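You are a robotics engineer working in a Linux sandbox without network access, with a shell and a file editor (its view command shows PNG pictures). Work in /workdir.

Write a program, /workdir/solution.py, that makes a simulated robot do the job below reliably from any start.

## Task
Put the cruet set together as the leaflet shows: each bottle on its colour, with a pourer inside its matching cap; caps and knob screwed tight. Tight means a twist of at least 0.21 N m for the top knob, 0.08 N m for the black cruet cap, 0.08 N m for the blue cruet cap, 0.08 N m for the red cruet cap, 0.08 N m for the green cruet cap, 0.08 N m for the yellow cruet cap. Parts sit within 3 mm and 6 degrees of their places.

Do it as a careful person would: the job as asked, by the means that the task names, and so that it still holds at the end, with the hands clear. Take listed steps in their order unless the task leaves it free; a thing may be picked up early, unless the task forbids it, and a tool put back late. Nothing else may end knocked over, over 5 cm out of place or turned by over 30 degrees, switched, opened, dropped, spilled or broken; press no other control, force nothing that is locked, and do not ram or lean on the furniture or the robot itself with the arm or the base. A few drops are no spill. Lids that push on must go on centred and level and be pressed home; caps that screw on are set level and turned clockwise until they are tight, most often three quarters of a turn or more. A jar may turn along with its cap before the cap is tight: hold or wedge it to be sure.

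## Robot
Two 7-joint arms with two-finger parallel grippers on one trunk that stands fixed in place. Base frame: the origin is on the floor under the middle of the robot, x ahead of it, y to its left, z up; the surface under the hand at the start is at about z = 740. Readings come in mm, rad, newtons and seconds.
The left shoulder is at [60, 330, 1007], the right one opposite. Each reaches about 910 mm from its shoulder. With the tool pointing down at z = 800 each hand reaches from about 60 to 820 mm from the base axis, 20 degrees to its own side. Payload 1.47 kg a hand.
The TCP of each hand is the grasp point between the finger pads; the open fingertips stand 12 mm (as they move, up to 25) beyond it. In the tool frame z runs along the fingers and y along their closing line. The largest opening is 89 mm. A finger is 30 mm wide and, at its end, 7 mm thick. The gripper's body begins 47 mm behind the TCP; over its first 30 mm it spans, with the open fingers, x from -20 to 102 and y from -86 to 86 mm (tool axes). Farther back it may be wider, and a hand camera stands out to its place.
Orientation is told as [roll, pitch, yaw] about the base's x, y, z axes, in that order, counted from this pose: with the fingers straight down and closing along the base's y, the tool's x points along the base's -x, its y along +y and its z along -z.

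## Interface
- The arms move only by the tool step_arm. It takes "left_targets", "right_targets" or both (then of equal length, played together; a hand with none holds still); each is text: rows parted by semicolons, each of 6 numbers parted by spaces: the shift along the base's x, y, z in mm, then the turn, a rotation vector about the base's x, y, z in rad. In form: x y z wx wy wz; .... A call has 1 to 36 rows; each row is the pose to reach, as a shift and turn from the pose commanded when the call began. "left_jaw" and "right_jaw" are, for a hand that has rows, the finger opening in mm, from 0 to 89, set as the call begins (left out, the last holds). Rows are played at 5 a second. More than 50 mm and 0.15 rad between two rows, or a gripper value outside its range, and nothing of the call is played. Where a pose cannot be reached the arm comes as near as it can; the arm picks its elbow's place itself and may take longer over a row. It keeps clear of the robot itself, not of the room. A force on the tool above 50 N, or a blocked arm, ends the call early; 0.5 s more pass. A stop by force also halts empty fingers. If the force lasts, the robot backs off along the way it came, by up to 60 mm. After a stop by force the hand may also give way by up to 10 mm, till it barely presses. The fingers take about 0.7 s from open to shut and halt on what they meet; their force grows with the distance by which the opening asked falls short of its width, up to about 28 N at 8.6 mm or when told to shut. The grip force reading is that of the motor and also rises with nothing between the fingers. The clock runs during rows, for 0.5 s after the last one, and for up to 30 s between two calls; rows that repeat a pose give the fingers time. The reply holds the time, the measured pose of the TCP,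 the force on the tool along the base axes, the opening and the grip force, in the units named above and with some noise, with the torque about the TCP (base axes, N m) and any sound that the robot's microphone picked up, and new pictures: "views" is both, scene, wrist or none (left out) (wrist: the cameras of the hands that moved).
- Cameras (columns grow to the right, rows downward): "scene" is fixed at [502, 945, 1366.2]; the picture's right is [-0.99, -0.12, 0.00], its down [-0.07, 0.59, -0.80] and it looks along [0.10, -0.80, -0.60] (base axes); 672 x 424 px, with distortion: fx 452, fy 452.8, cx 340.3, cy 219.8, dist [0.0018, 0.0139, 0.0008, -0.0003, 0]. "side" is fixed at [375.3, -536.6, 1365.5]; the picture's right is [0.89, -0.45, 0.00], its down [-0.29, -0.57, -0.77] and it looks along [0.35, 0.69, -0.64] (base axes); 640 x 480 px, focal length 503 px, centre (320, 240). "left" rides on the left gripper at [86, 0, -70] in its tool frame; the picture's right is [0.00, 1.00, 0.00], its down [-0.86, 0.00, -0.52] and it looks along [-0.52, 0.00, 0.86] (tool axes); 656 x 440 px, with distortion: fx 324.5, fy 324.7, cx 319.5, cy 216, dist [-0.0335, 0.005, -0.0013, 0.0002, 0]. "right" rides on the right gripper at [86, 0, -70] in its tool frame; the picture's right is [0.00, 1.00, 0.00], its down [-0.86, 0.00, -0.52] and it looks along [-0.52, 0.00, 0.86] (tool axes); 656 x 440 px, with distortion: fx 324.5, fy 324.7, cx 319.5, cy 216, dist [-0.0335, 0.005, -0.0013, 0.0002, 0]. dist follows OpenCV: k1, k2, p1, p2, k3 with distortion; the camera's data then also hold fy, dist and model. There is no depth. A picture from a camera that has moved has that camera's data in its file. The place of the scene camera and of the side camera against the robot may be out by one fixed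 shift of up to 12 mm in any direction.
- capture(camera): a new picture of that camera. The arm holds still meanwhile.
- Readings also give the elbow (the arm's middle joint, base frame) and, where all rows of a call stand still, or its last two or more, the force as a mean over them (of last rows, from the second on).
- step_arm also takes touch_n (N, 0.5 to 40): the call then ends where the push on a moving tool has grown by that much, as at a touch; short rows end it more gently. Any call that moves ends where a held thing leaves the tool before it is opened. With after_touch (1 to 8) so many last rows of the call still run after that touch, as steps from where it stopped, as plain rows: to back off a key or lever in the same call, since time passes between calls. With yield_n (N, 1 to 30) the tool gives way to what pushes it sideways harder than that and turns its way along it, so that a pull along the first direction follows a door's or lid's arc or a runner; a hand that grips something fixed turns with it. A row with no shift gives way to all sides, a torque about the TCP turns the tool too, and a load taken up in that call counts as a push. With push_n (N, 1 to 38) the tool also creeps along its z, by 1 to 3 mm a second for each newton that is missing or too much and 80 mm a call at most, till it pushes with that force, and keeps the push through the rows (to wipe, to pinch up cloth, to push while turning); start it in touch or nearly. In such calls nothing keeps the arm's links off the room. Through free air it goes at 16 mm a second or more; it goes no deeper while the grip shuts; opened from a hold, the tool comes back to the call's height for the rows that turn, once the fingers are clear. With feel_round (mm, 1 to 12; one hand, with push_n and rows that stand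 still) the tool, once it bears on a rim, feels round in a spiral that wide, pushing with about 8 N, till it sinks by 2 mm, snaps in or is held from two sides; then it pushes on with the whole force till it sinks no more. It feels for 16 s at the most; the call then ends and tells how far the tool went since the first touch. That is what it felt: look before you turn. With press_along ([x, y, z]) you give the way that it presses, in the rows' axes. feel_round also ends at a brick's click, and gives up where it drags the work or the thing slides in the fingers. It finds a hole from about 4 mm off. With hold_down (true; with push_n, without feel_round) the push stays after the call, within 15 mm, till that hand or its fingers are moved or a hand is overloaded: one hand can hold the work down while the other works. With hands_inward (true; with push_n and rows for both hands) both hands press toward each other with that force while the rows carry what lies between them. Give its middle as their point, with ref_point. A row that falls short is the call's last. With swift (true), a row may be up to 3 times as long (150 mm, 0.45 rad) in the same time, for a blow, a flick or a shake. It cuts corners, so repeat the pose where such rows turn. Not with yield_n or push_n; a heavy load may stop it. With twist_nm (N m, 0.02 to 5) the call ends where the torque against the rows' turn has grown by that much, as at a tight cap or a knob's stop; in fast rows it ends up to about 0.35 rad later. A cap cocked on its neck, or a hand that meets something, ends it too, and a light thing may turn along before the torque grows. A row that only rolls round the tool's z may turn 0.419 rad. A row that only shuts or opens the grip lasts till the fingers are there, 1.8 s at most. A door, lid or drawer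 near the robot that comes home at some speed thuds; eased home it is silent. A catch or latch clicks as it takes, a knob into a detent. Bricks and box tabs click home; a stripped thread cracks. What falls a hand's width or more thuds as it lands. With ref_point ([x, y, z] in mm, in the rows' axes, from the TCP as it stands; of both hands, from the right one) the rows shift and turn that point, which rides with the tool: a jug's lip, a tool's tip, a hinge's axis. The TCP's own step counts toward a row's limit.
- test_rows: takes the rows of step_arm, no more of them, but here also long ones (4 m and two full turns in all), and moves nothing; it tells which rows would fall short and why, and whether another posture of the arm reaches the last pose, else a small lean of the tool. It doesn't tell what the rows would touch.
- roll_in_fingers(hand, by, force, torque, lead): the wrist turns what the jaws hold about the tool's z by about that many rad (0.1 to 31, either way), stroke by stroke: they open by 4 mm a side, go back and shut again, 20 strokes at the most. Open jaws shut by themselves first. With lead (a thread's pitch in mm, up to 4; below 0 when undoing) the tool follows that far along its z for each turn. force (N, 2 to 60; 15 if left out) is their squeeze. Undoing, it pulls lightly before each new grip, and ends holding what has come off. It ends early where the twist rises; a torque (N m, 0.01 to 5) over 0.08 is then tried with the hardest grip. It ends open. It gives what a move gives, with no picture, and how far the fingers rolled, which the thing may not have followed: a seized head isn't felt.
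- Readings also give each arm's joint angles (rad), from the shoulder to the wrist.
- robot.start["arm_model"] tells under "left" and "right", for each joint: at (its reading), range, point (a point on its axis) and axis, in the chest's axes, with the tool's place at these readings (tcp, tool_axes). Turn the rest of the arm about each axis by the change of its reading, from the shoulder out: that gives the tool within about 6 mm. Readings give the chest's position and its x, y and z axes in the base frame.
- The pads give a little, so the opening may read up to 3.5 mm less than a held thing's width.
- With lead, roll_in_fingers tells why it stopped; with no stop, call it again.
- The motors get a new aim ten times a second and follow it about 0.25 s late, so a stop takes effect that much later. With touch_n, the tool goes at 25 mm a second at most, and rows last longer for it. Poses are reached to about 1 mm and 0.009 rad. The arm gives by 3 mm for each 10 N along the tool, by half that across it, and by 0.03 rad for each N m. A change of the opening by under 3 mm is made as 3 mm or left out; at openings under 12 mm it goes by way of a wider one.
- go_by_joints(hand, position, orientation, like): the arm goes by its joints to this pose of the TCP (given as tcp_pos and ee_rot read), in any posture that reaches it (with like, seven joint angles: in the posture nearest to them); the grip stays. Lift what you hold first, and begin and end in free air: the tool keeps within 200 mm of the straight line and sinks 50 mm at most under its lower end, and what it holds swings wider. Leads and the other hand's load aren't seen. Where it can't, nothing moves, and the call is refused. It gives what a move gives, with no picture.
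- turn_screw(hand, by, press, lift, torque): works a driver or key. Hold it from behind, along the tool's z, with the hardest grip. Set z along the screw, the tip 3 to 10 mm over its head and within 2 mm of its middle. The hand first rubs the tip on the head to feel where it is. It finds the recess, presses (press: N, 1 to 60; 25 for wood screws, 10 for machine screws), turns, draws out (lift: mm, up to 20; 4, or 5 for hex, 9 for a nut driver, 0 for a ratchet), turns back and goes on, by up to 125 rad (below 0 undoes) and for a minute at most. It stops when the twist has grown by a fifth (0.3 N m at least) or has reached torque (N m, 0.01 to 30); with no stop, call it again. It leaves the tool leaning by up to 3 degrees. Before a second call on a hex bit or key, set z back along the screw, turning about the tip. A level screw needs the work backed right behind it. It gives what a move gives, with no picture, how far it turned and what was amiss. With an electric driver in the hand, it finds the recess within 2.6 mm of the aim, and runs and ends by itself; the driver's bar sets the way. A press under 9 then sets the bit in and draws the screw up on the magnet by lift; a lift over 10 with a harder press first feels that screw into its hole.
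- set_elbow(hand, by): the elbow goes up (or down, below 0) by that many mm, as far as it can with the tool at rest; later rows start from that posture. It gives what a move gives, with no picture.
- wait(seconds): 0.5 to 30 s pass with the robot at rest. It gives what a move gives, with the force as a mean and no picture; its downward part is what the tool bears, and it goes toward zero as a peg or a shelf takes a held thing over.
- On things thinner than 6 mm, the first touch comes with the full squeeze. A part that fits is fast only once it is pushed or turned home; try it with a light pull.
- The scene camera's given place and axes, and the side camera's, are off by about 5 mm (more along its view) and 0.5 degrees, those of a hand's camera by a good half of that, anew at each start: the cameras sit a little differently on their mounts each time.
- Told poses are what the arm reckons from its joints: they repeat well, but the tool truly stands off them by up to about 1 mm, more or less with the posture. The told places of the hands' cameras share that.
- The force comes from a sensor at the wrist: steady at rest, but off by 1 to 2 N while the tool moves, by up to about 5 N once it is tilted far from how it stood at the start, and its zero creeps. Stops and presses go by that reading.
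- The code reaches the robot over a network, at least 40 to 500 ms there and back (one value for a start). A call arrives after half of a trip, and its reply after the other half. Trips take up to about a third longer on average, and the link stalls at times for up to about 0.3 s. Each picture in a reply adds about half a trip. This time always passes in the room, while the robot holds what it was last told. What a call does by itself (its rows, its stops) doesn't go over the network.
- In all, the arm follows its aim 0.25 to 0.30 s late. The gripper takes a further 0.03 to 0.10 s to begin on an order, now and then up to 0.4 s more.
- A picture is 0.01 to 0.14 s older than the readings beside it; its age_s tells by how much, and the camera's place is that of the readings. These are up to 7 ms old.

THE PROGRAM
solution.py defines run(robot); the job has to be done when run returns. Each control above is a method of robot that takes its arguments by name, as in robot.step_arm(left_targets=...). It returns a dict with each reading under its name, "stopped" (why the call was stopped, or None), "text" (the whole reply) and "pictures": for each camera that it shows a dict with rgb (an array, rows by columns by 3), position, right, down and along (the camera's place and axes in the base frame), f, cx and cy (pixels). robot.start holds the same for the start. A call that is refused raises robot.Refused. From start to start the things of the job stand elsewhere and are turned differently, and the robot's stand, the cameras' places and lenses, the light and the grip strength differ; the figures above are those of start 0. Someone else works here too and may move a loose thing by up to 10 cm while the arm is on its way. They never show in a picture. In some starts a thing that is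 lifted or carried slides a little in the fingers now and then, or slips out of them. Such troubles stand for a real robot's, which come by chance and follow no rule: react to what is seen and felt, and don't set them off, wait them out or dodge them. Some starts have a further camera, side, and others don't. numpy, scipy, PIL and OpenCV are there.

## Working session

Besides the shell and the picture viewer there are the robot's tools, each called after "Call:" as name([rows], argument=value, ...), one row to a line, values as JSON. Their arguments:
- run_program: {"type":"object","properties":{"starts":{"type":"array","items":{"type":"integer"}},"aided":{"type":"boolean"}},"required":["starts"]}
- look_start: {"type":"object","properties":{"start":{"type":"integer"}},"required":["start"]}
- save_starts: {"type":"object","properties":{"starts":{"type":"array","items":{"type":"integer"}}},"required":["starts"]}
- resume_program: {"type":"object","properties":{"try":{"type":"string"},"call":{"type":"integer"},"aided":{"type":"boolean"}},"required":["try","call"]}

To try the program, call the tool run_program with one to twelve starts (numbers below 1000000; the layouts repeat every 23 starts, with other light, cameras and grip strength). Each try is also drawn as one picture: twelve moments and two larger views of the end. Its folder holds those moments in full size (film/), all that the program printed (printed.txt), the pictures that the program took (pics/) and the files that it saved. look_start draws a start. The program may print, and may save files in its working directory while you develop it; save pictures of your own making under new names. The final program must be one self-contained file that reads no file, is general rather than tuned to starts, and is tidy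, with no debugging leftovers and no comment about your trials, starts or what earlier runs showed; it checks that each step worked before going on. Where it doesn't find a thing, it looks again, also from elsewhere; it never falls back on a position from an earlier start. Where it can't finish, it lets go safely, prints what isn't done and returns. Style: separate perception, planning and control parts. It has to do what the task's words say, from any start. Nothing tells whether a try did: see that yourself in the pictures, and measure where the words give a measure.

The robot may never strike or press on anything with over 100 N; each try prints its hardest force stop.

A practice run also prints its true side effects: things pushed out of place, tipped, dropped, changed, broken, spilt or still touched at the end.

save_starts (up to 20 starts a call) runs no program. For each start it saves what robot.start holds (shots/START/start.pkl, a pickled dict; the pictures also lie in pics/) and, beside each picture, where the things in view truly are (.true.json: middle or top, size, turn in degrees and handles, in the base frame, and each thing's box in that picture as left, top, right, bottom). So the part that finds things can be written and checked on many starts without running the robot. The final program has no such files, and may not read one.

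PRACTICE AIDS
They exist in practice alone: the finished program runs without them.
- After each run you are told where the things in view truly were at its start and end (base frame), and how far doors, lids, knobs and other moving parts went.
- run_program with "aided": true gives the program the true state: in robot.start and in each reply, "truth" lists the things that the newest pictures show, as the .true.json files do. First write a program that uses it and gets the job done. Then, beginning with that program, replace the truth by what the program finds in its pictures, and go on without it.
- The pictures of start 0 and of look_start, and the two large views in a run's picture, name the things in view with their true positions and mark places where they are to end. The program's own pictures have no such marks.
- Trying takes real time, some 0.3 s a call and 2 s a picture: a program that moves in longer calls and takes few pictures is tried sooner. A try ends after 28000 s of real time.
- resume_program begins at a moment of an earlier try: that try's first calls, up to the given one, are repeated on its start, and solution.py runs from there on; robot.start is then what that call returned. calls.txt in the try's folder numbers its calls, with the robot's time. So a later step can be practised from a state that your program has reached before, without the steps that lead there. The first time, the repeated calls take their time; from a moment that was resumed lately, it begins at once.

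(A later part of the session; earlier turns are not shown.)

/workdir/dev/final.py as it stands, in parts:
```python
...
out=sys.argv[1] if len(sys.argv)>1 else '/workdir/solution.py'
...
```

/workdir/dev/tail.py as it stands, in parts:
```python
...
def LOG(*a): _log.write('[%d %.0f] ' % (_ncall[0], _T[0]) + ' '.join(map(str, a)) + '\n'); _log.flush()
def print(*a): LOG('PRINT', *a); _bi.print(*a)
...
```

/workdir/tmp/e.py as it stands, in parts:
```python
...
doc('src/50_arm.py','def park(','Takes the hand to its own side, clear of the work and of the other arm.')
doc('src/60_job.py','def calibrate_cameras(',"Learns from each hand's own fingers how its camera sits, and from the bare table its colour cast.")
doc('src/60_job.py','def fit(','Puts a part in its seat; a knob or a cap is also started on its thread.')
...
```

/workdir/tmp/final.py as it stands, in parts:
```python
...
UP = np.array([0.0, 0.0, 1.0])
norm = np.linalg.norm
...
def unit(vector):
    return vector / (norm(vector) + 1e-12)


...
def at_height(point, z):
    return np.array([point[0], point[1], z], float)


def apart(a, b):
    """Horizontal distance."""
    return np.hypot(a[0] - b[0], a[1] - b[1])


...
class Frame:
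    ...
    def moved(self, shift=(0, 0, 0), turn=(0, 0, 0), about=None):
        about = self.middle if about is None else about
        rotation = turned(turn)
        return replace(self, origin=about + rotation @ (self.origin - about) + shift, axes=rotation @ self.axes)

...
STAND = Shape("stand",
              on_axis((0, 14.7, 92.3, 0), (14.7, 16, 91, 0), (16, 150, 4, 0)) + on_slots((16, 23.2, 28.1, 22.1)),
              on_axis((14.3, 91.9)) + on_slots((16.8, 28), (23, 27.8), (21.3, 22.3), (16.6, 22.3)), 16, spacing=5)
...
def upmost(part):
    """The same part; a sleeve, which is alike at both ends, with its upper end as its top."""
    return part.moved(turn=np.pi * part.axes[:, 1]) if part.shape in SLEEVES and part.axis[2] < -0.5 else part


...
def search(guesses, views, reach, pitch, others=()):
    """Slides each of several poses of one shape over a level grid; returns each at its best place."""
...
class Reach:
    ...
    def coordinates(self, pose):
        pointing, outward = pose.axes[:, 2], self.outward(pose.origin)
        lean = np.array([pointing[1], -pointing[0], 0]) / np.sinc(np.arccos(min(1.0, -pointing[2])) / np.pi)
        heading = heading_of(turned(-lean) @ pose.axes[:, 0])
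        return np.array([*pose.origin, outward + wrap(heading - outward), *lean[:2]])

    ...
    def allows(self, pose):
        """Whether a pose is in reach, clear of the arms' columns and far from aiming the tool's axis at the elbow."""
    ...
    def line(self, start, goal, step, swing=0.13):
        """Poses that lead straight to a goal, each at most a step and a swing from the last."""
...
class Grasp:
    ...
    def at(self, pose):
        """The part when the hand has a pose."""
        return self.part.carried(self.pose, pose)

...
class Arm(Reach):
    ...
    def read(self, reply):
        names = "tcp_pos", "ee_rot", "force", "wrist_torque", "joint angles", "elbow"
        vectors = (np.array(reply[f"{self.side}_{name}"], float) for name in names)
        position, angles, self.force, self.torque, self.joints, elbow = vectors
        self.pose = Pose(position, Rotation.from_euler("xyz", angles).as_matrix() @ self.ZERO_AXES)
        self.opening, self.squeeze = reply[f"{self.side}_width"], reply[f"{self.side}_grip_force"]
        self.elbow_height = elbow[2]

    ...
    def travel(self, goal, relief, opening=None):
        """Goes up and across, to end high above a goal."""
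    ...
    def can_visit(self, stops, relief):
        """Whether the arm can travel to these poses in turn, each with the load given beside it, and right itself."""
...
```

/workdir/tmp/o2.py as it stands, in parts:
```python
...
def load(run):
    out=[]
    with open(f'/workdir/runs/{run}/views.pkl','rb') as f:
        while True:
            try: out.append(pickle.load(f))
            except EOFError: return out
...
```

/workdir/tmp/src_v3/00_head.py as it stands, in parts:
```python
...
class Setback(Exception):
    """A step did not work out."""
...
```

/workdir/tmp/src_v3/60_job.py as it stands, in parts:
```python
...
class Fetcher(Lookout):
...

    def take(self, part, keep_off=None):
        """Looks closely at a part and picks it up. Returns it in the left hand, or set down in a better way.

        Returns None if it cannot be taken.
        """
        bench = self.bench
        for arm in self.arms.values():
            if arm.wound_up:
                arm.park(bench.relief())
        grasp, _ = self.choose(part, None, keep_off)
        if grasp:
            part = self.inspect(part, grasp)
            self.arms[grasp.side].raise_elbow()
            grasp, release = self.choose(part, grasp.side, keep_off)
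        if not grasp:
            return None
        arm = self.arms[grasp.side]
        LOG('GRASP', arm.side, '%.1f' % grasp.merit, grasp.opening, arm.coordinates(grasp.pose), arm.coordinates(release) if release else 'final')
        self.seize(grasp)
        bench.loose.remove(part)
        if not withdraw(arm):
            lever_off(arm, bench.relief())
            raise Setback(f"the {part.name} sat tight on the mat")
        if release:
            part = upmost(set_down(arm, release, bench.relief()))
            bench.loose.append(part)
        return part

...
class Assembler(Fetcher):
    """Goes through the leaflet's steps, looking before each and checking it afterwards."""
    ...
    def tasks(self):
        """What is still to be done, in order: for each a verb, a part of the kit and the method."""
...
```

```bash
cd /workdir && cat src/45_plan2.py src/35_close.py; sed -n 1,110p src/55_skills.py
```

```text
# --------------------------------------------------------------------------------------------
# Planning: viewpoints, and the work at the stand
# --------------------------------------------------------------------------------------------

EYE = np.array([86.0, 0.0, -70.0])  # tool axes


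def best_pose(options, purpose):
    """The best of several poses, each given after its merit."""
    if not options:
        raise Setback(f"there is no way to {purpose}")
    return max(options, key=lambda option: option[0])[1]


def viewpoints(reach, part, like, others, relief, count):
    """Poses, turned much like a given one, from which a hand's camera sees a part close by and from several sides."""
    outward, size = reach.outward(part.middle), np.hypot(part.shape.radius, part.shape.height / 2)
    screens = [other for other in others if apart(other.middle, part.middle) < other.shape.radius + 150]
    heading, options = reach.coordinates(like)[3], []
    attitudes = [*product([heading, *(outward + np.radians([-90, -45, 0, 45, 90]))], (0, 22)), (outward, 40)]
    for (heading, lean), aside in product(attitudes, (-55, 0, 55)):
        axes = hand_axes(heading, lean * DEG)
        pose = reach.above(Pose(part.middle - axes @ [35 - 0.3 * size, aside, 70 + 0.6 * size], axes), None, relief)
        ray = pose.to_own(part.middle) - EYE
        if reach.allows(pose) and 3 * DEG < np.arctan2(-ray[0], ray[2]) < 33 * DEG:
            seen = 1 - screened(part.skin(), pose.to_base(EYE), screens).mean()
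            merit = 4 * seen - norm(ray) / 100 - 0.3 * norm(like.turn_to(pose)) - (lean / 35) ** 3
            options.append((merit, unit(axes @ ray), pose))
    chosen = []
    for _ in range(min(count, len(options))):
        chosen.append(max(options, key=lambda o: o[0] - sum(2 * ramp(norm(o[1] - c[1]), 0.65, 0) for c in chosen)))
    return sorted((option[2] for option in chosen), key=lambda pose: -norm(like.turn_to(pose)))


def work_spot(relief, mats):
    """A roomy place for the stand, near the robot and in front of the gap between the mats."""
    gap = np.mean([mat.origin[:2] for mat in mats], 0)
    grid = np.array(list(product(np.arange(max(400, gap[0] - 250), 600, 10), np.arange(60, 350, 10))))
    room = sum(relief.under(grid, margin) < MAT + 9 for margin in (105, 115, 125, 140, 155, 170))
    merit = room - norm((grid - [425, gap[1] + 15]) / [30, 60], axis=1) - 100 * (relief.under(grid, 102) > TABLE)
    return at_height(grid[merit.argmax()], TABLE)


def spot_aside(stand, part, relief, mats):
    """A free place near by for the stand that leaves the hands room round a part."""
    gap = np.mean([mat.origin[:2] for mat in mats], 0)
    grid = gap + list(product(range(-265, 30, 10), range(-150, 151, 10)))
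    room = np.minimum(norm(grid - part.middle[:2], axis=1), 190)
    merit = room - 0.2 * norm(grid - stand.origin[:2], axis=1) - 1000 * (relief.under(grid, 102) > TABLE)
    return at_height(grid[merit.argmax()], TABLE)


def seating(reach, load, seat, relief):
    """The pose in which a hand holds its load in its seat with the most room for its fingers."""
    upright = load.pose.axes.T @ load.part.axes
    options = []
    for heading in headings(360, 72 if seat.shape is GUARD else 9):
        pose = load.pose_for(seat.origin, seat.axes @ tilted(heading, 0) @ upright.T)
        if reach.allows(pose):
            room = reach.clearance(pose.raised(WAY_IN[seat.shape][2]), load.width + 8, relief)
            options.append((room - abs(reach.twist(pose)), pose))
    return best_pose(options, f"reach the seat of the {seat.name}")


def pressing(reach, stand, relief):
    """A pose in which shut fingers bear on the stand's rim, between two slots, with the hand well out of the way."""
    options = []
    for slot, swing, lean in product(range(5), range(-45, 46, 15), (60, 52, 45)):
        outward = stand.heading + (slot + 0.5) * SLOT_ANGLE
        heading = wrap(outward + np.pi + swing * DEG)
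        axes = hand_axes(heading, lean * DEG)
        pose = Pose(stand.middle + 82 * level(outward) - axes @ [-15, 0, fingertip(0)], axes)
        if 70 * DEG < heading < 120 * DEG:
            options.append((reach.clearance(pose.raised(2), 0, relief) - abs(heading - 95 * DEG) + lean / 20, pose))
    return best_pose(options, "hold the stand")


def ring_grip(reach, guard, relief):
    """A pose in which the fingers take one of the guard's rings by its sides, with the hand leaning off the rod."""
    options = []
    for slot in SLOTS:
        ring = replace(guard, origin=guard.to_base(slot))
        pose = grip_pose(ring, 2.3, RING_WIDTH, hand_axes(heading_of(ring.origin - guard.origin), -20 * DEG), 6, -6)
        if reach.allows(pose):
            options.append((reach.clearance(pose, RING_WIDTH + 10, relief) - abs(reach.twist(pose)), pose))
    return best_pose(options, "turn the guard")


HOLD_HEADING = 95 * DEG


def holding(bottle):
    """The pose in which the right hand grips a bottle from the side, just above the guard."""
    return grip_pose(bottle, 62, 42, hand_axes(HOLD_HEADING, 87 * DEG), 9)


def cap_stroke(reach, cap):
    """The first pose and the sweep of a stroke on a held bottle's cap: clear of the knob, within the wrist's range."""
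    first, last = min(HOLD_HEADING + 45 * DEG, reach.outward(cap.origin) + 2.85), HOLD_HEADING - 45 * DEG
    return grip_pose(cap, *STANDING_GRIP[CAP], hand_axes(first)), first - last


# --------------------------------------------------------------------------------------------
# Perception: close looks, and what is known of the table
# --------------------------------------------------------------------------------------------

def find_again(part, views, others, mats):
    """A loose part as close views show it near where it is expected, or None."""
    rest = [view.without(others, mats) for view in views]
    judges = (views, others) if part.shape is BOTTLE else (rest, ())
    if part.shape is GUARD:
        found = leaning_fits(part, views, others)
    else:
        found = fits_near(part.kind, part.middle, 16, views, others, mats, 1.0)
    for seen in best(replace(fit, score=max(likeness(fit, *judges), 0.55 * edge_score(fit, *judges))) for fit in found):
        if seen.score > (0.2 if seen.shape is POURER and seen.tilt > 1 else 0.3):
            return upmost(seen)
    return None


def track(part, views, others=()):
    """The stand or the guard, if it may have shifted and turned a little."""
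    guesses = [part.moved(turn=UP * turn * DEG) for turn in range(-10, 11, 2)]
    return refine(best(search(guesses, views, 12, 1.0, others))[0], views, SLIDE_AND_TURN, others)


def leaning_fits(part, views, others):
    """Poses of the guard or the stand; unless it fits well as it was seen, also ones with a side up on something."""
    seen = refine(track(part, views, others), views, SWAYING, others)
    if seen.score > 0.75:
        return [seen]
    flat = [resting(part.shape, seen.middle, z, seen.heading) for z in (TABLE, MAT)]
    guesses = [guess.moved(part.shape.radius * tilt * UP, tilt * level(heading), guess.origin)
               for guess, tilt, heading in product(flat, (0.08, 0.16, 0.24), headings(360, 30))]
    return [seen, *(refine(fit, views, SWAYING, others) for fit in best(search(guesses, views, 14, 1.0, others), 5))]


def find_guard_turn(guard, view, others):
    """The guard on the rod, however it is turned."""
    guesses = [guard.moved(turn=UP * turn) for turn in headings(72, 1) - SLOT_ANGLE / 2]
    found = best(search(guesses, [view], 1, 1.0, others))[0]
    return refine(found, [view], (0.5, 0.5, 3, 0.02, 0.02, 0.1), others, (3, 2, 2))


def find_in_hand(part, view):
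    """A part between the fingers, which may have slid down on the pads."""
    found = search([part.raised(-slide) for slide in np.arange(-1.5, 18, 0.5)], [view], 1, 0.5)
    slid, kept = best(found)[0], best(found[:7])[0]
    return part.raised(slid.origin[2] - part.origin[2]) if slid.score > 1.25 * kept.score + 0.02 else part


LEAST_PRESENCE = {SHORT_SLEEVE: 0.24, GUARD: 0.45}


def presence(part, view, others):
    """How well the picture bears out those of a part's edges that the other things don't account for."""
    pixels, normals, fullness = view.normals(*visible_edges(part, view, others))
    for other in others:
        known, known_normals, _ = view.normals(*visible_edges(other, view))
        gap = pixels[:, None] - known
        close = (norm(gap, axis=2) < 9) & (abs((gap * known_normals).sum(2)) < 4)
        alike = close & (abs(normals @ known_normals.T) > 0.85)
        fullness = fullness * ~alike.any(1)
    return fullness @ view.agreement(pixels, normals) / (fullness.sum() + 10)


class Bench:
    """What is known to be on the table; fitted lists the parts on the stand, in the stand's axes."""

    def __init__(self):
        self.mats, self.leaflet, self.stand, self.fitted, self.loose = [], None, None, [], []
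        self.work_spot = None

    def on_stand(self, part):
        return replace(part, origin=self.stand.to_base(part.origin), axes=self.stand.axes @ part.axes)

    def assembly(self):
        return replace(self.stand, shape=stand_with(tuple(self.fitted)))

    def handle(self):
        """What the stand can be carried by: its knob or its bare rod; None if the long sleeve is loose on the rod."""
        long_sleeve, knob = KIT[2:4]
        if knob in self.fitted:
            return self.on_stand(knob)
        return None if long_sleeve in self.fitted else self.stand

    def lies_by_stand(self, part):
        """Whether a part lies so close by the stand that the fingers cannot get round it."""
        return part.tilt > 1 and apart(part.middle, self.stand.origin) < STAND.radius + 38

    def things(self, *but):
        """All that stands up from the table and the mats."""
        fitted = [self.on_stand(part) for part in self.fitted if part not in but]
        things = [self.leaflet, self.stand, *self.loose, *fitted]
        return [thing for thing in things if thing and thing not in but]

    def relief(self, *but, keep_off=None):
        """The heights of everything, and of a wide zone round a place that is to be kept off."""
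        zones = [] if keep_off is None else [Part(KEEP_OUT, at_height(keep_off, TABLE))]
        return Relief([*self.mats, *fittings_of(self.mats), *self.things(*but), *zones])


# --------------------------------------------------------------------------------------------
# Control: taking, inserting and screwing
# --------------------------------------------------------------------------------------------

MOST_SAG = 26  # how far a load can slide down the pads and still be held


def approach(arm, goal):
    """Goes straight to a pose, ready to stop at a touch, and slowly at the end so as to meet it closely."""
    way = goal.origin - arm.aim.origin
    close = goal.moved(-way * 6 / max(6, norm(way)))
    touched = arm.play(arm.line(arm.aim, close, 35) + arm.line(close, goal, 1.3), touch_n=4)
    if touched and norm(arm.pose.origin - goal.origin) > 2.5:
        raise Setback(f"the {arm.side} hand met something")


def lower(arm, goal, slow_from, near):
    """Lowers the hand to a little below a goal, or till it touches; returns how far above the goal it ended.

    A touch that is not near the goal counts only if a harder push gets no further.
    """
    if arm.aim.origin[2] > goal.origin[2] + slow_from and arm.glide(goal.raised(slow_from), rest=0, touch_n=4):
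        return arm.pose.origin[2] - goal.origin[2]
    height = np.inf
    for force in (2.5, 5, 6, 6):
        touched = arm.glide(goal.raised(-4), 1.3, touch_n=force)
        before, height = height, arm.pose.origin[2] - goal.origin[2] if touched else -4
        if not touched or height < near or height > before - 1.5:
            break
    return height


def jiggle(arm):
    """Circles closely under a light push, so that a load that has caught on a slight edge slips past it."""
    pushing = arm.aim.raised(-1.5)
    shifts = [radius * level(heading) for radius in (0.5, 0.9) for heading in headings(360, 45)]
    arm.play([*map(pushing.moved, shifts), pushing])


def clasp(arm, width):
    """Shuts the fingers and checks that they hold something of this width."""
    arm.grip(0)
    if not -3.5 < arm.opening - width < min(2.5, 0.15 * width):
        raise Setback(f"the {arm.side} hand shut to {arm.opening:.0f} mm instead of {width:.0f} mm")


def pick(arm, grasp, relief):
    """Goes to a part and grips it as the hand's load. A lying one that turns in the grip is kept, to be put aside."""
    arm.travel(grasp.pose, relief, grasp.opening)
    approach(arm, grasp.pose)
    try:
        clasp(arm, grasp.width)
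    except Setback:
        if arm.opening > 5 and not stands(grasp.part):
            arm.load = replace(grasp, width=arm.opening)
        raise
    miss = grasp.pose.to_own(arm.pose.origin) * [1, 0, 1]
    arm.load = replace(grasp, pose=grasp.pose.moved(grasp.pose.axes @ miss))


def let_go(arm, gap):
    """Takes the push off the load and opens the fingers; returns the load as it then lies."""
    if arm.force[2] > 2:
        arm.glide(arm.aim.raised(arm.force[2] / 2), 1)
    part, arm.load = arm.load.at(arm.pose), None
    arm.grip(arm.opening + 2 * gap)
    return part


def set_down(arm, pose, relief):
    """Lowers the load till it touches; returns it as it then lies."""
    arm.travel(pose, relief)
    height = lower(arm, pose, MOST_SAG + 1, 3)
    if height > MOST_SAG:
        raise Setback(f"the {arm.load.part.name} met something")
    return let_go(arm, 6).raised(-height)


def withdraw(arm):
    """Draws what the fingers hold a little way up; returns whether it came, and goes back if it is caught."""
    start = arm.aim
    arm.glide(start.raised(8), 3)
    caught = arm.force[2] < arm.free_force[2] - 2.6
    if caught:
        arm.glide(start, 3)
    return not caught


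def lever_off(arm, relief):
    """Frees a load that sits tight on a fitting of the mat: takes it deeper and slowly tips it over its own edge."""
    room = arm.bulk(arm.pose, arm.opening)[0][:, 2].min() - MAT
    load = replace(arm.load, pose=arm.load.pose.raised(-np.clip(room - 6, 0, 14)))
    let_go(arm, 4)
    approach(arm, load.pose)
    clasp(arm, load.width)
    sides = [unit(across(sign * load.pose.axes[:, 1], UP)) for sign in (-1, 1)]
    ways = [[load.pose.moved(turn=angle * np.cross(UP, side), about=load.part.origin + side * load.width / 2)
             for angle in np.linspace(0, 25 * DEG, 108)] for side in sides]
    way = max(ways, key=lambda poses: (arm.allows(poses[-1]), arm.clearance(poses[-1], load.width, relief)))
    arm.play(way)
    if withdraw(arm):
        arm.glide(load.pose.raised(18), 4, 0.06)
        arm.load = load
    else:
        arm.play(way[::-4])


class Screwing:
    """Turns a knob or a cap clockwise in strokes; each begins at a pose and sweeps an angle."""
    PRESS = 2.5  # how far the hand aims below the part, to push it lightly
```

```bash
cd /workdir && cat src/10_catalogue.py; cat dev/mk.sh dev/res.sh; ls dev; awk 'NR>=75 && NR<=135' runs/051_start360096/calls.txt | tr '\n' '|'; ls runs/051_start360096/pics | grep png | awk 'NR>=20 && NR<=60' | tr '\n' ' '
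```

```text
# --------------------------------------------------------------------------------------------
# Catalogue: the shapes of the kit and of the gripper
# --------------------------------------------------------------------------------------------

TABLE = 740.0
MAT = TABLE + 10.0
COLOURS = ("blue", "red", "green", "yellow", "black")  # anticlockwise round the stand
SLOT_RADIUS = 58.0
RING_WIDTH = 53.2
SLOT_ANGLE = 72 * DEG
SLOTS = SLOT_RADIUS * level(SLOT_ANGLE * np.arange(5))


class Shape:
    """A part made of parallel tubes; its own z runs from its foot to its top.

    tubes: (x, y, bottom, top, outer radius, inner radius)
    rims:  (x, y, z, radius) of the circles that show as edges
    rests: the tilts at which it can lie on a flat surface
    """

    def __init__(self, name, tubes, rims, middle, rests=(0,), spacing=2.5):
        self.name, self.middle = name, middle
        self.rests = np.array(rests) * DEG
        self.tubes, self.rims = np.array(tubes, float), np.array(rims, float)
        self.height = self.tubes[:, 3].max()
        self.radius = (norm(self.tubes[:, :2], axis=1) + self.tubes[:, 4]).max()
        self.rim_points, outward = self.circles(self.rims, spacing)
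        self.rim_tangents = np.cross(UP, outward)
        sections = [(x, y, z, r) for x, y, low, high, r, _ in self.tubes if high - low > 7
                    for z in np.linspace(low + 2, high - 2, int((high - low) / spacing) + 1)]
        self.sections = np.array(sections).reshape(-1, 4)
        hoops = [(x, y, z, r) for x, y, low, high, r, _ in self.tubes
                 for z in np.linspace(low, high, int((high - low) / 9) + 2)]
        self.skin = self.circles(hoops, 5.0)[0]
        self.hulls = [self.circles([(x, y, low, r), (x, y, high, r)], r / 3)[0] for x, y, low, high, r, _ in self.tubes]

    @staticmethod
    def circles(circles, spacing):
        """Points on circles, and the outward direction at each."""
        outward = [level(np.linspace(0, 2 * np.pi, max(10, int(2 * np.pi * c[3] / spacing)), endpoint=False))
                   for c in circles]
        return np.vstack([np.array(c[:3]) + c[3] * o for c, o in zip(circles, outward)]), np.vstack(outward)

    def hides(self, points, eye, swell):
        """Whether the shape, swollen by that much, lies between each point and the eye (own axes)."""
        x, y, low, high, outer, inner = self.tubes.T
        ray = (eye - points)[..., None]
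        px, py, pz = points[..., 0, None] - x, points[..., 1, None] - y, points[..., 2, None]
        dx, dy, dz = ray[..., 0, :], ray[..., 1, :], ray[..., 2, :] + 1e-9
        a, b = np.clip((low - swell - pz) / dz, 0, 1), np.clip((high + swell - pz) / dz, 0, 1)
        first, last = np.minimum(a, b), np.maximum(a, b)
        nearest = np.clip(-(px * dx + py * dy) / (dx * dx + dy * dy + 1e-9), first, last)
        off = [np.hypot(px + t * dx, py + t * dy) for t in (nearest, first, last)]
        return ((last > first) & (off[0] < outer + swell) & (np.maximum(off[1], off[2]) > inner - swell)).any(-1)

    def outline(self, eyes):
        """Edge points, their tangents and whether they show, for each of several eyes (own axes)."""
        eyes = eyes[:, None]
        toward = (eyes - self.sections[:, :3]) * [1, 1, 0]
        bearing = np.arctan2(toward[..., 1], toward[..., 0])
        spread = np.arccos(np.minimum(1, self.sections[:, 3] / (norm(toward, axis=-1) + 1e-9)))
        sides = [self.sections[:, :3] + self.sections[:, 3:] * level(bearing + s * spread) for s in (-1, 1)]
        points = np.concatenate([np.broadcast_to(self.rim_points, (len(eyes),) + self.rim_points.shape), *sides], 1)
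        tangents = np.vstack([self.rim_tangents, np.tile(UP, (2 * len(self.sections), 1))])
        shows = ~self.hides(points, eyes, -0.7)
        shows[:, len(self.rim_points):] &= np.tile(spread > 0.5, 2)
        return points, tangents, shows

    def distance(self, points):
        """How far each point (own axes) is from the shape, negative inside."""
        x, y, low, high, outer, inner = self.tubes.T
        off, z = np.hypot(points[..., :1] - x, points[..., 1:2] - y), points[..., 2:]
        aside = np.maximum(off - outer, np.where(inner > 0, inner - off, -np.inf))
        return box_distance(np.stack([aside, np.maximum(low - z, z - high)], -1)).min(-1)


class Slab:
    """A flat box that lies on its own xy plane; lines: (x, y, x, y) drawn on it."""

    def __init__(self, name, size, lines=()):
        self.name, self.half, self.height, self.middle = name, np.array(size) / 2, size[2], size[2] / 2
        self.radius = norm(self.half[:2])
        x, y, _ = self.half
        sides = [(-x, -y, x, -y), (x, -y, x, y), (x, y, -x, y), (-x, y, -x, -y)]
        self.skin = self.strokes(sides, 4)[0]
        self.rim_points, self.rim_tangents = self.strokes([*sides, *lines], 9)
        self.hulls = [np.array(list(product((-x, x), (-y, y), (0, self.height))))]

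    def strokes(self, lines, spacing):
        ends = np.insert(np.array(lines, float).reshape(-1, 2, 2), 2, self.height, axis=2)
        points = [np.linspace(a, b, int(norm(b - a) / spacing), endpoint=False) for a, b in ends]
        tangents = [np.tile((b - a) / norm(b - a), (len(p), 1)) for p, (a, b) in zip(points, ends)]
        return np.vstack(points), np.vstack(tangents)

    def hides(self, points, eye, swell):
        start, ray = points - self.middle * UP, eye - points + 1e-9
        a, b = (-self.half - swell - start) / ray, (self.half + swell - start) / ray
        return np.maximum(np.minimum(a, b).max(-1), 0.01) < np.maximum(a, b).min(-1)

    def outline(self, eyes):
        points = np.broadcast_to(self.rim_points, (len(eyes),) + self.rim_points.shape)
        return points, self.rim_tangents, np.ones(points.shape[:2], bool)

    def distance(self, points):
        return box_distance(abs(points - self.middle * UP) - self.half)


class Wedge(Slab):
    """A leaning board with a solid prop behind it."""

    def __init__(self, name, size, lean, lines):
        super().__init__(name, (*size, size[0] * np.sin(2 * lean) / 2), lines)
        x, y, _ = self.half
        self.lean = lean
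        up = np.array([np.sin(lean), 0, np.cos(lean)])
        strips = [np.array(list(product((s, s + x / 12), (-y, y), [self.height]))) for s in np.arange(-12, 12) * x / 12]
        self.hulls = [np.vstack([strip, strip - np.outer((strip - strips[0][0]) @ up, up)]) for strip in strips]


def on_axis(*rows):
    return [(0, 0, *row) for row in rows]


def on_slots(*rows):
    return [(x, y, *row) for x, y, _ in SLOTS for row in rows]


def sleeve_shape(name, length):
    return Shape(name, on_axis((0, length, 8.85, 0)),
                 on_axis((0, 8.85), (length, 8.85), (0, 4.4), (length, 4.4)), length / 2, (0, 90))


STAND = Shape("stand",
              on_axis((0, 14.7, 92.3, 0), (14.7, 16, 91, 0), (16, 150, 4, 0)) + on_slots((16, 23.2, 28.1, 22.1)),
              on_axis((14.3, 91.9)) + on_slots((16.8, 28), (23, 27.8), (21.3, 22.3), (16.6, 22.3)), 16, spacing=5)
GUARD = Shape("guard", on_axis((0, 20, 11.9, 0)) + on_slots((0, 4.6, 26.6, 23.4)),
              on_axis((20, 11.7), (20, 4.3)) + on_slots((0, 26.4), (4.5, 26.5), (4.4, 23.5), (1.5, 23.6)), 4, spacing=5)
SHORT_SLEEVE = sleeve_shape("short sleeve", 36)
LONG_SLEEVE = sleeve_shape("long sleeve", 66)
SLEEVES = (SHORT_SLEEVE, LONG_SLEEVE)
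KNOB = Shape("knob", on_axis((0, 23.4, 15.9, 0), (23.4, 26, 14.3, 0)),
             on_axis((0.3, 15.7), (23, 16), (26, 14.2), (0, 4.4)), 13, (0, 90, 180))
BOTTLE = Shape("bottle", on_axis((0, 2.3, 19.5, 0), (2.3, 72, 21, 0), (72, 78, 17, 0), (78, 97, 10.9, 0)),
               on_axis((2.7, 20.9), (44.8, 21.1), (68.2, 21.2), (97, 10.9), (96.8, 7.8)), 57, (0, 90), spacing=3)
POURER = Shape("pourer", on_axis((0, 10.6, 6.9, 0), (10.6, 13, 10.5, 0), (13, 26, 5.6, 0)),
               on_axis((0, 6.7), (12.4, 10.4), (26, 5.7), (26, 2.7)), 11.8, (0, 73, 108, 180), spacing=1.8)
CAP = Shape("cap", on_axis((0, 31, 15.5, 0), (31, 33, 14.4, 0)),
            on_axis((0.6, 15.4), (32.4, 14.5), (0, 12.5)), 16.5, (0, 90, 180))
PEG = Shape("peg", on_axis((0, 20, 3.9, 0)), on_axis((0, 3.9), (20, 3.8)), 10)
HOLDER = Shape("holder", on_axis((0, 7.5, 11.3, 8)), on_axis((0, 11), (7.2, 11.3), (7.5, 8)), 4)
KEEP_OUT = Shape("keep-out zone", on_axis((0, 165, 170, 0)), on_axis((0, 170)), 0, spacing=50)
LEFT_MAT = Slab("left mat", (299, 230, 10))
RIGHT_MAT = Slab("right mat", (299, 289, 10))
FITTINGS = {LEFT_MAT: [(PEG, -104.5, y) for y in (0, 70)],
            RIGHT_MAT: [(HOLDER, x, -45.3) for x in range(-120, 121, 60)]}
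LEAFLET = Wedge("leaflet", (298, 420), 60 * DEG,
                [(-140.5, -200, -140.5, 200), (-54, -200, -54, 200), (-140, 0, -54, 0)])


@dataclass(eq=False)
class Part(Frame):
    """A shape at a pose; origin is the middle of its foot."""
    shape: Shape
    origin: np.ndarray
    axes: np.ndarray = field(default_factory=lambda: np.eye(3))
    colour: str = ""
    score: float = 0.0

    @property
    def name(self):
        return f"{self.colour} {self.shape.name}".strip()

    @property
    def kind(self):
        return self.shape, self.colour

    @property
    def axis(self):
        return self.axes[:, 2]

    @property
    def tilt(self):
        return np.arccos(np.clip(self.axes[2, 2], -1, 1))

    @property
    def heading(self):
        """That of its axis if it lies, else that of its own x."""
        return heading_of(self.axis if abs(self.axis[2]) < 0.9 else self.axes[:, 0])

    @property
    def middle(self):
        return self.along(self.shape.middle)

    @property
    def top(self):
        return self.along(self.shape.height)

    def along(self, z):
        return self.origin + z * self.axis

    def skin(self):
        return self.to_base(self.shape.skin)


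def resting(shape, place, support, heading=0.0, tilt=0.0, colour=""):
    """The part that rests on a surface with its middle over a place."""
    axes = tilted(heading, tilt)
    drop = max((shape.middle - z) * np.cos(tilt) + tube[4] * np.sin(tilt) for tube in shape.tubes for z in tube[2:4])
    return Part(shape, at_height(place, support + drop) - shape.middle * axes[:, 2], axes, colour)


def upmost(part):
    """The same part; a sleeve, which is alike at both ends, with its upper end as its top."""
    return part.moved(turn=np.pi * part.axes[:, 1]) if part.shape in SLEEVES and part.axis[2] < -0.5 else part


# The parts at their seats on the stand, in the leaflet's order.
KIT = (Part(SHORT_SLEEVE, 16 * UP), Part(GUARD, 52 * UP), Part(LONG_SLEEVE, 72 * UP), Part(KNOB, 138 * UP),
       *(Part(BOTTLE, slot + 16 * UP, colour=colour) for slot, colour in zip(SLOTS, COLOURS)),
       *(Part(POURER, slot + 102.4 * UP) for slot in SLOTS),
       *(Part(CAP, slot + 100.5 * UP, colour=colour) for slot, colour in zip(SLOTS, COLOURS)))
ON_ROD = KIT[:3]
BENEATH = dict(zip(KIT[9:], KIT[4:]))
# Heights above its seat at which a part begins to enter, is safely inside, and is let go of.
WAY_IN = {SHORT_SLEEVE: (134, 128, 48), GUARD: (98, 92, 25), LONG_SLEEVE: (78, 4, 0), KNOB: (12, 9.5, 7),
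          BOTTLE: (41, 20, 0), POURER: (10.6, 8.5, 0), CAP: (27, 10, 5.5)}
# The pitch of each thread, the torque that counts as tight and the torque aimed at.
THREADS = {KNOB: (1.25, 0.21, 0.31), CAP: (2.7, 0.08, 0.125)}


@lru_cache(maxsize=None)
def stand_with(parts):
    """The shape of the stand with these parts of the kit on it, less the edges of the guard, which may be turned."""
    tubes = [part.shape.tubes + np.pad(part.origin[[0, 1, 2, 2]], (0, 2)) for part in parts]
    rims = [part.shape.rims + np.pad(part.origin, (0, 1)) for part in parts if part.shape is not GUARD]
    return Shape("stand", np.vstack([STAND.tubes, *tubes]), np.vstack([STAND.rims, *rims]), STAND.middle, spacing=4)


def fingertip(opening):
    """How far the fingertips stand beyond the TCP."""
    return np.interp(opening, [20, 31, 42, 60, 75, 89], [25, 24.4, 23.3, 20.5, 16.8, 12])


def finger_boxes(opening):
    """The fingers and their links as boxes (x, x, y, y, z, z) in tool axes."""
    half, tip = opening / 2, fingertip(opening)
    one = [(-15, 15, half, half + 7, tip - 10, tip),
           (-15, 15, half, half + 12.5, tip - 38, tip - 10),
           (-15, 15, half + 1, half + 18, tip - 48, tip - 38),
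           (-15, 15, half + 1, half + 28, tip - 56, tip - 48),
           (-15, 15, 0, half + 40, tip - 64, tip - 56),
           (-15, 15, 0, max(half + 50, 62), tip - 95, tip - 64)]
    return np.array(one + [(a, b, -d, -c, e, f) for a, b, c, d, e, f in one])


# The rest of the hand: palm, body, plug, camera and wrist.
HAND_BOXES = np.array([(-22, 37, -50, 50, -70, -47), (-38, 38, -50, 50, -150, -70), (-56, -30, -18, 18, -118, -80),
                       (37, 106, -24, 24, -105, -62), (-42, 42, -42, 42, -290, -150)], float)

# Where the fingers take a part that stands or lies: height on its axis and width there.
STANDING_GRIP = {SHORT_SLEEVE: (30, 17.7), LONG_SLEEVE: (54, 17.7), GUARD: (17, 24), KNOB: (16, 31.9),
                 BOTTLE: (92, 22), POURER: (23, 11.2), CAP: (28, 31), STAND: (132, 8)}
LYING_GRIP = {SHORT_SLEEVE: (21, 17.7), LONG_SLEEVE: (38, 17.7), KNOB: (16, 31.9),
              BOTTLE: (55, 42), POURER: (11.8, 21), CAP: (20, 31)}


#!/bin/sh
# mk.sh [extra files] : builds solution.py with the dev tail
cd /workdir; cat src/*.py "$@" dev/tail.py > solution.py; python3 -m py_compile solution.py
#!/bin/sh
# res.sh RUN CALL : builds solution.py to resume from that saved state
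cd /workdir; echo "_STATE = '$(base64 -w0 runs/$1/state$2.pkl)'" > tmp/state.py; shift; shift; dev/mk.sh tmp/state.py "$@"
base.py
base2.py
c1.py
crops.py
drops.py
e1.py
e10.py
e2.py
e3.py
e4.py
e5.py
e6.py
e7.py
e8.py
e9.py
ed.py
ends.py
faults.py
final.py
geo.py
lg.py
lib.py
mk.sh
mont.py
pk.py
pp.py
res.sh
sh.py
sm.py
t1.py
t10.py
t11.py
t12.py
t13.py
t14.py
t15.py
t16.py
t17.py
t18.py
t19.py
t2.py
t20.py
t21.py
t22.py
t23.py
t24.py
t25.py
t26.py
t27.py
t28.py
t3.py
t4.py
t5.py
t6.py
t7.py
t8.py
t9.py
tail.py
unused.py
x1.py
x2.py
x3.py
x4.py
x5.py
x6.py
75 154.3 s step_arm|76 158.5 s step_arm|77 158.8 s capture|78 159.2 s test_rows|79 162.4 s step_arm|80 162.6 s capture|81 163.9 s test_rows|82 165.9 s step_arm|83 168.8 s step_arm|84 170.1 s step_arm|85 171.6 s step_arm|86 175.7 s step_arm|87 176.9 s step_arm|88 180.9 s step_arm|89 183.5 s step_arm|90 183.8 s capture|91 186.5 s step_arm|92 186.8 s capture|93 188.9 s step_arm|94 189.2 s capture|95 191.3 s step_arm|96 191.6 s capture|97 194.1 s step_arm|98 194.4 s capture|99 196.5 s step_arm|100 196.8 s capture|101 197.9 s step_arm|102 200.1 s step_arm|103 200.3 s capture|104 202.6 s step_arm|105 202.9 s capture|106 205.0 s step_arm|107 205.3 s capture|108 207.4 s step_arm|109 209.4 s step_arm|110 209.7 s capture|111 212.2 s step_arm|112 212.5 s capture|113 215.0 s step_arm|114 215.2 s capture|115 217.8 s step_arm|116 218.0 s capture|117 220.5 s step_arm|118 220.8 s capture|119 223.3 s step_arm|120 223.6 s capture|121 224.7 s step_arm|122 227.3 s step_arm|123 227.5 s capture|124 230.0 s step_arm|125 230.4 s capture|126 232.9 s step_arm|127 233.2 s capture|128 265.5 s step_arm|129 265.7 s capture|130 268.8 s step_arm|131 269.1 s capture|132 273.9 s step_arm|133 274.2 s capture|134 277.2 s step_arm|135 277.5 s capture|047_left.png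 050_left.png 052_left.png 055_left.png 058_left.png 061_left.png 063_left.png 066_left.png 080_left.png 082_left.png 085_left.png 088_left.png 090_left.png 096_left.png 099_left.png 112_right.png 114_right.png 116_right.png 119_right.png 121_right.png 123_right.png 126_right.png 129_right.png 131_right.png 134_left.png 136_left.png 139_left.png 141_left.png 143_left.png 145_left.png 149_left.png 151_left.png 153_left.png 156_left.png 158_left.png 160_left.png 162_left.png 168_left.png 171_left.png 174_left.png 194_left.png 
```

```bash
cd /workdir && for d in runs/0[3-5]*_start*; do n=$(grep -c "Setback.*slipped" $d/printed.txt 2>/dev/null); [ "$n" != 0 ] && echo -n "$(basename $d):$n "; done; echo; cat runs/0[3-5]*_start*/printed.txt | grep "Setback.*slipped" | sed 's/.*: the //; s/^\(red\|blue\|green\|yellow\|black\) //' | sort | uniq -c; cat dev/tail.py; cat dev/drops.py; cat src/00_head.py | sed -n 25,131p
```

```text
032_start17:1 035_start100:3 035_start103:1 035_start108:1 036_start1000:1 036_start1002:4 036_start1004:1 037_start18:2 037_start20:1 037_start22:3 038_start48790:1 038_start654321:1 041_start55:1 043_start48790:1 044_start207000:1 044_start554562:5 044_start929314:1 047_start2308:1 047_start2310:1 051_start242430:1 051_start360096:1 051_start431486:4 051_start560235:1 
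     15 bottle slipped
      5 guard slipped
      2 knob slipped
      2 long sleeve slipped
      6 pourer slipped
      7 short sleeve slipped
      1 stand slipped

# ---- dev tail ----
import pickle as _pk, time as _tm, builtins as _bi, traceback as _tb
np.set_printoptions(precision=1, suppress=True, linewidth=200)
_log = open('log.txt', 'w'); _ncall = [0]; _T = [0.0]; _TRUTH = {}; _nview = [0]
def LOG(*a): _log.write('[%d %.0f] ' % (_ncall[0], _T[0]) + ' '.join(map(str, a)) + '\n'); _log.flush()
def print(*a): LOG('PRINT', *a); _bi.print(*a)
def brief(p): return p and '%s(%.1f,%.1f,%.1f t%.0f h%.1f s%.2f)' % (p.name, *p.origin, p.tilt / DEG, p.heading / DEG, p.score)
class _Spy:
    def __init__(s, r): s.r = r; s.start = r.start; s.Refused = r.Refused; s.truth = None
    def __getattr__(s, n):
        f = getattr(s.r, n)
        def g(**k):
            try: l = f(**k)
            except s.r.Refused as e: _ncall[0] += 1; LOG('  REFUSED', n, e); raise
            _ncall[0] += 1; _T[0] = l.get('t', _T[0])
            if n == 'capture': s.truth = l.get('truth'); return l
            extra = [x for x in l['text'].split('\n') if not x.startswith(('t:', 'left_', 'right_', 'chest')) and 'joints allow' not in x]
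            extra = [x.split('; the commanded')[0].replace('the force on the tool changed by as much as was asked', 'TOUCH') for x in extra]
            for h in ('left', 'right'):
                if (h + '_targets' in k or k.get('hand') == h) and h + '_tcp_pos' in l:
                    o = ' '.join('%s=%.3g' % (a.split('_')[-1] if 'jaw' in a else a, b) for a, b in k.items() if isinstance(b, (int, float)))
                    LOG('  .', h[0], k.get(h + '_targets', '').count(';') + 1, o or '', l[h + '_tcp_pos'], l[h + '_ee_rot'], 'F', l[h + '_force'], 'T', l[h + '_wrist_torque'], 'w', l[h + '_width'], 'q', ' '.join('%.1f' % x for x in l[h + '_joint angles']), extra or '')
            if n == 'test_rows': LOG('  . test', l['text'][:300])
            return l
        return g
def truth(robot, cam='scene', show=()):
    T = {}
    for t in robot.capture(camera=cam).get('truth') or []:
        T.setdefault(t['name'], []).append(t)
        if any(k in t['name'] for k in show): LOG('   TRUTH', t['name'], t['centre'], t['yaw'], t['tilt'], t['foot_top_z'])
    return T
def near(robot, part):
    key = {'bottle': 'banded', 'guard': 'ring guard', 'knob': 'knob'}.get(part.shape.name, part.shape.name)
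    T = [t for t in getattr(robot, 'truth', None) or [] if key in t['name'] and part.colour in t['name']]
    for t in sorted(T, key=lambda t: norm(t['centre'] - part.middle))[:1]: LOG('   TRUTH', t['name'], t['centre'], t['yaw'], t['tilt'], t['foot_top_z'])
import io as _io, base64 as _b64
_IDS = {**{'s' + v.name: v for v in list(globals().values()) if isinstance(v, (Shape, Slab))}, **{'k%d' % i: p for i, p in enumerate(KIT)}}
class _P(_pk.Pickler):
    def persistent_id(s, o): return next((k for k, v in _IDS.items() if v is o), None) if isinstance(o, (Shape, Slab, Part)) else None
class _U(_pk.Unpickler):
    def persistent_load(s, k): return _IDS[k]
def _pack(v): return [_pack(x) for x in v] if isinstance(v, list) else ('PART', dict(vars(v))) if isinstance(v, Part) and v not in KIT else v
def _unpack(v): return [_unpack(x) for x in v] if isinstance(v, list) else Part(**v[1]) if isinstance(v, tuple) and v[0] == 'PART' else v
def SAVE(job):
    with open('state%d.pkl' % _ncall[0], 'wb') as f:
        _P(f).dump((job.done, _ncall[0], {k: _pack(v) for k, v in vars(job.bench).items()}, {h: vars(a.camera) for h, a in job.arms.items()}, []))
def RESTORE(job):
    if '_STATE' not in globals(): return 0
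    n, calls, b, cams, _ = _U(_io.BytesIO(_b64.b64decode(_STATE))).load(); _ncall[0] += calls
    vars(job.bench).update({k: _unpack(v) for k, v in b.items()})
    for h, c in cams.items(): vars(job.arms[h].camera).update(c)
    job.done = {t[:2] for t in job.tasks()[:-n]} if isinstance(n, int) else n
    return 0
_look = Arm.look
def _look2(s):
    v = _look(s); v.n = _nview[0]; _nview[0] += 1
    d = dict(v.picture); d['rgb'] = cv2.imencode('.jpg', d['rgb'], [cv2.IMWRITE_JPEG_QUALITY, 94, cv2.IMWRITE_JPEG_SAMPLING_FACTOR, cv2.IMWRITE_JPEG_SAMPLING_FACTOR_444])[1]
    d.update(hand=s.side, tcp=v.tcp, axes=v.tool_axes, width=v.opening, truth=getattr(s.robot, 'truth', None), call=_ncall[0], cam=dict(vars(s.camera)))
    with open('views.pkl', 'ab') as f: _pk.dump(d, f)
    LOG('  . view', v.n)
    return v
Arm.look = _look2
_run = run
def run(robot):
    t0 = _tm.process_time()
    robot = _Spy(robot)
    if '_STATE' in globals(): robot.start = robot.wait(seconds=0.5)
    try: _run(robot)
    except Exception: LOG(_tb.format_exc()[-1500:]); _bi.print(_tb.format_exc()[-150:])
    LOG('END cpu %.0f' % (_tm.process_time() - t0))

# ---- fault injection: random drops ----
_R = {}
_travel = Arm.travel
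def _travel2(s, goal, relief, opening=None):
    r, job = _R['r'], _R['job']
    if s.load and s.load is not _R.get('last') and apart(goal.origin, s.aim.origin) > 60:
        _R['last'] = s.load
        if r.random() < (0.27 if not job.setbacks else 0.08) and _R['n'] < 9:
            _R['n'] += 1
            way = s.route(s.aim, goal, s.load, relief)
            rise = s.line(s.aim, way[0], 25) + way[:1] if way[0].origin[2] > s.aim.origin[2] + 1 else []
            k = max(2, int(len(way) * r.uniform(0.1, 0.85)))
            s.play(rise + way[1:k])
            p = s.load.at(s.aim)
            if s.load.part.shape.name != 'stand':
                with suppress(OutOfReach): s.glide(s.above(s.aim.moved(turn=level(r.random() * 7) * r.uniform(0, .35), about=p.middle), s.load, relief))
            LOG('FAULT drop', brief(s.load.at(s.aim)))
            s.load = None; s.grip(s.opening + 25); s.grip(0)
            raise Setback('dropped')
    _travel(s, goal, relief, opening)
Arm.travel = _travel2
def run(robot):
    job = Assembler(robot)
    _R.update(job=job, n=0, r=np.random.default_rng(int(abs(job.left.pose.origin.sum() * 10 + job.right.pose.origin[0] * 1000))))
    job.done = {("tighten", cap) for cap in KIT[-4:]}
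    job.run()

class OutOfReach(Setback):
    """An arm did not get to a pose because of its own limits."""


# --------------------------------------------------------------------------------------------
# Geometry
# --------------------------------------------------------------------------------------------

DEG = np.pi / 180
UP = np.array([0.0, 0.0, 1.0])
norm = np.linalg.norm


def wrap(angle, period=2 * np.pi):
    """The equivalent angle that is nearest to zero."""
    return (angle + period / 2) % period - period / 2


def unit(vector):
    return vector / (norm(vector) + 1e-12)


def across(vector, direction):
    """The part of a vector that is square to a direction."""
    return vector - direction * (vector @ direction) / (direction @ direction)


def level(heading):
    """The horizontal unit vector with this heading."""
    return np.stack([np.cos(heading), np.sin(heading), np.zeros_like(heading)], -1)


def heading_of(vector):
    return np.arctan2(vector[1], vector[0])


def turned(rotation_vector):
    return Rotation.from_rotvec(rotation_vector).as_matrix()


def tilted(heading, tilt):
    """Axes whose z is tilted from the vertical toward a heading, with y level."""
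    return turned(UP * heading) @ turned([0.0, tilt, 0.0])


def at_height(point, z):
    return np.array([point[0], point[1], z], float)


def apart(a, b):
    """Horizontal distance."""
    return np.hypot(a[0] - b[0], a[1] - b[1])


def box_distance(excess):
    """Distance from a box, negative inside, given how far a point exceeds it along each axis."""
    return norm(np.maximum(excess, 0), axis=-1) + np.minimum(excess.max(-1), 0)


def headings(period, step):
    """Headings that part a period evenly; both are given in degrees."""
    return np.arange(0, period, step) * DEG


def hand_axes(heading, lean=0.0, toward=None):
    """Tool axes: pointing down with the camera on the side of a heading, then leant toward it or toward another."""
    return turned(lean * np.cross(level(heading if toward is None else toward), UP)) @ tilted(heading, 0) * [1, -1, -1]


class Frame:
    """Something with an origin and axes."""

    def to_base(self, points):
        return self.origin + points @ self.axes.T

    def to_own(self, points):
        return (points - self.origin) @ self.axes

    def moved(self, shift=(0, 0, 0), turn=(0, 0, 0), about=None):
        about = self.middle if about is None else about
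        rotation = turned(turn)
        return replace(self, origin=about + rotation @ (self.origin - about) + shift, axes=rotation @ self.axes)

    def raised(self, by):
        return replace(self, origin=self.origin + by * UP)

    def turn_to(self, other):
        return Rotation.from_matrix(other.axes @ self.axes.T).as_rotvec()

    def carried(self, before, after):
        """Where this ends if it rides on a frame that goes from one pose to another."""
        origin = after.to_base(before.to_own(self.origin))
        return replace(self, origin=origin, axes=after.axes @ before.axes.T @ self.axes)


@dataclass(eq=False)
class Pose(Frame):
    """A pose of a tool."""
    origin: np.ndarray
    axes: np.ndarray

    @property
    def middle(self):
        return self.origin
```

```bash
cd /workdir && python3 - <<'E'
def sub(p,a,b):
    s=open(p).read(); assert s.count(a)==1,(p,a,s.count(a)); open(p,'w').write(s.replace(a,b))
sub('src/45_plan2.py','''def seating(reach, load, seat, relief):''','''def detour(reach, load, start, goal, stand):
    """A pose by way of which a load goes round the stand, away from the table's edge; None if it passes clear of it."""
    way = reach.line(start, goal, 10)
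    nearest = min(way, key=lambda pose: apart(load.at(pose).middle, stand.origin))
    inward = at_height(stand.origin - load.at(nearest).middle, 0)
    if norm(inward) > STAND.radius + 25 or nearest in (way[0], way[-1]):
        return None
    aside = (STAND.radius + 65) * unit(np.cross(UP, goal.origin - start.origin))
    return nearest.moved(min(inward + aside, inward - aside, key=lambda shift: norm(shift) - 0.9 * shift[0]))


def seating(reach, load, seat, relief):''')
sub('src/60_job.py','''    def take(self, part, keep_off=None):''','''    def skirt_stand(self, arm, goal):
        """Takes a load to one side of the stand if the straight way to a goal would carry it over the work."""
        relief, stop = self.bench.relief(), detour(arm, arm.load, arm.aim, goal, self.bench.stand)
        if stop and arm.allows(stop) and arm.can_visit([(stop, arm.load), (goal, arm.load)], relief):
            LOG('DETOUR', arm.coordinates(stop))
            arm.travel(stop, relief)

    def take(self, part, keep_off=None):''')
sub('src/60_job.py','''        if release:
            part = upmost(''','''        if release:
            self.skirt_stand(arm, release)
            part = upmost(''')
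E
python3 dev/final.py tmp/cand.py; awk 'length>120{print FILENAME": "FNR": "length}' tmp/cand.py
cat > tmp/short.py <<'E'

def run(robot):
    job = Assembler(robot)
    job.done = {t[:2] for t in job.tasks()[6:]}
    job.run()
E
dev/mk.sh tmp/short.py
grep -h "GRASP" runs/03[5-7]_*/log.txt | grep -v final | awk '{print $4}' | sort | uniq -c
python3 - <<'E'
import re,glob,numpy as np
for f in sorted(glob.glob('/workdir/runs/03[4-7]_*/log.txt')):
    st=None;out=[]
    for l in open(f):
        m=re.search(r'STAND stand\(([-\d.]+),([-\d.]+)',l)
        if m: st=np.array([float(m[1]),float(m[2])])
        if '==== FIT' in l: w=l.split('FIT ')[1].strip()
        if 'GRASP' in l and 'final' not in l:
            a,b=[np.array(x.split(),float)[:2] for x in re.findall(r'\[([^\]]*)\]',l)[1:3]]
            d=min(np.linalg.norm(a+(b-a)*t-st) for t in np.linspace(0,1,50))
            if d<125: out.append('%s %s->%s d%.0f'%(w,a.round(),b.round(),d))
    if out: n=int(re.search(r'start(\d+)',f)[1]); print(n%23,st.round(),out)
E
```

```text
2454 lines []
     60 left
    180 right
3 [401. 214.] ['short sleeve [563. 598.]->[398. -16.] d57']
4 [403. 155.] ['short sleeve [629. 535.]->[374. -24.] d48']
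8 [422. 101.] ['short sleeve [474. 478.]->[356. -95.] d23', 'short sleeve [500. 497.]->[389. -28.] d3']
12 [402. 150.] ['pourer [450.  47.]->[395. -14.] d117']
13 [425. 104.] ['short sleeve [437. 303.]->[424. -50.] d10', 'long sleeve [539. 521.]->[367. -99.] d4']
14 [423. 322.] ['long sleeve [436. 584.]->[389.  16.] d7']
13 [423.  98.] ['short sleeve [442. 302.]->[404. -46.] d4', 'long sleeve [538. 520.]->[366. -99.] d4', 'long sleeve [504. 370.]->[394. -73.] d15']
14 [425. 321.] ['long sleeve [435. 583.]->[388.  16.] d8']
4 [403. 153.] ['short sleeve [629. 541.]->[374. -23.] d48']
```

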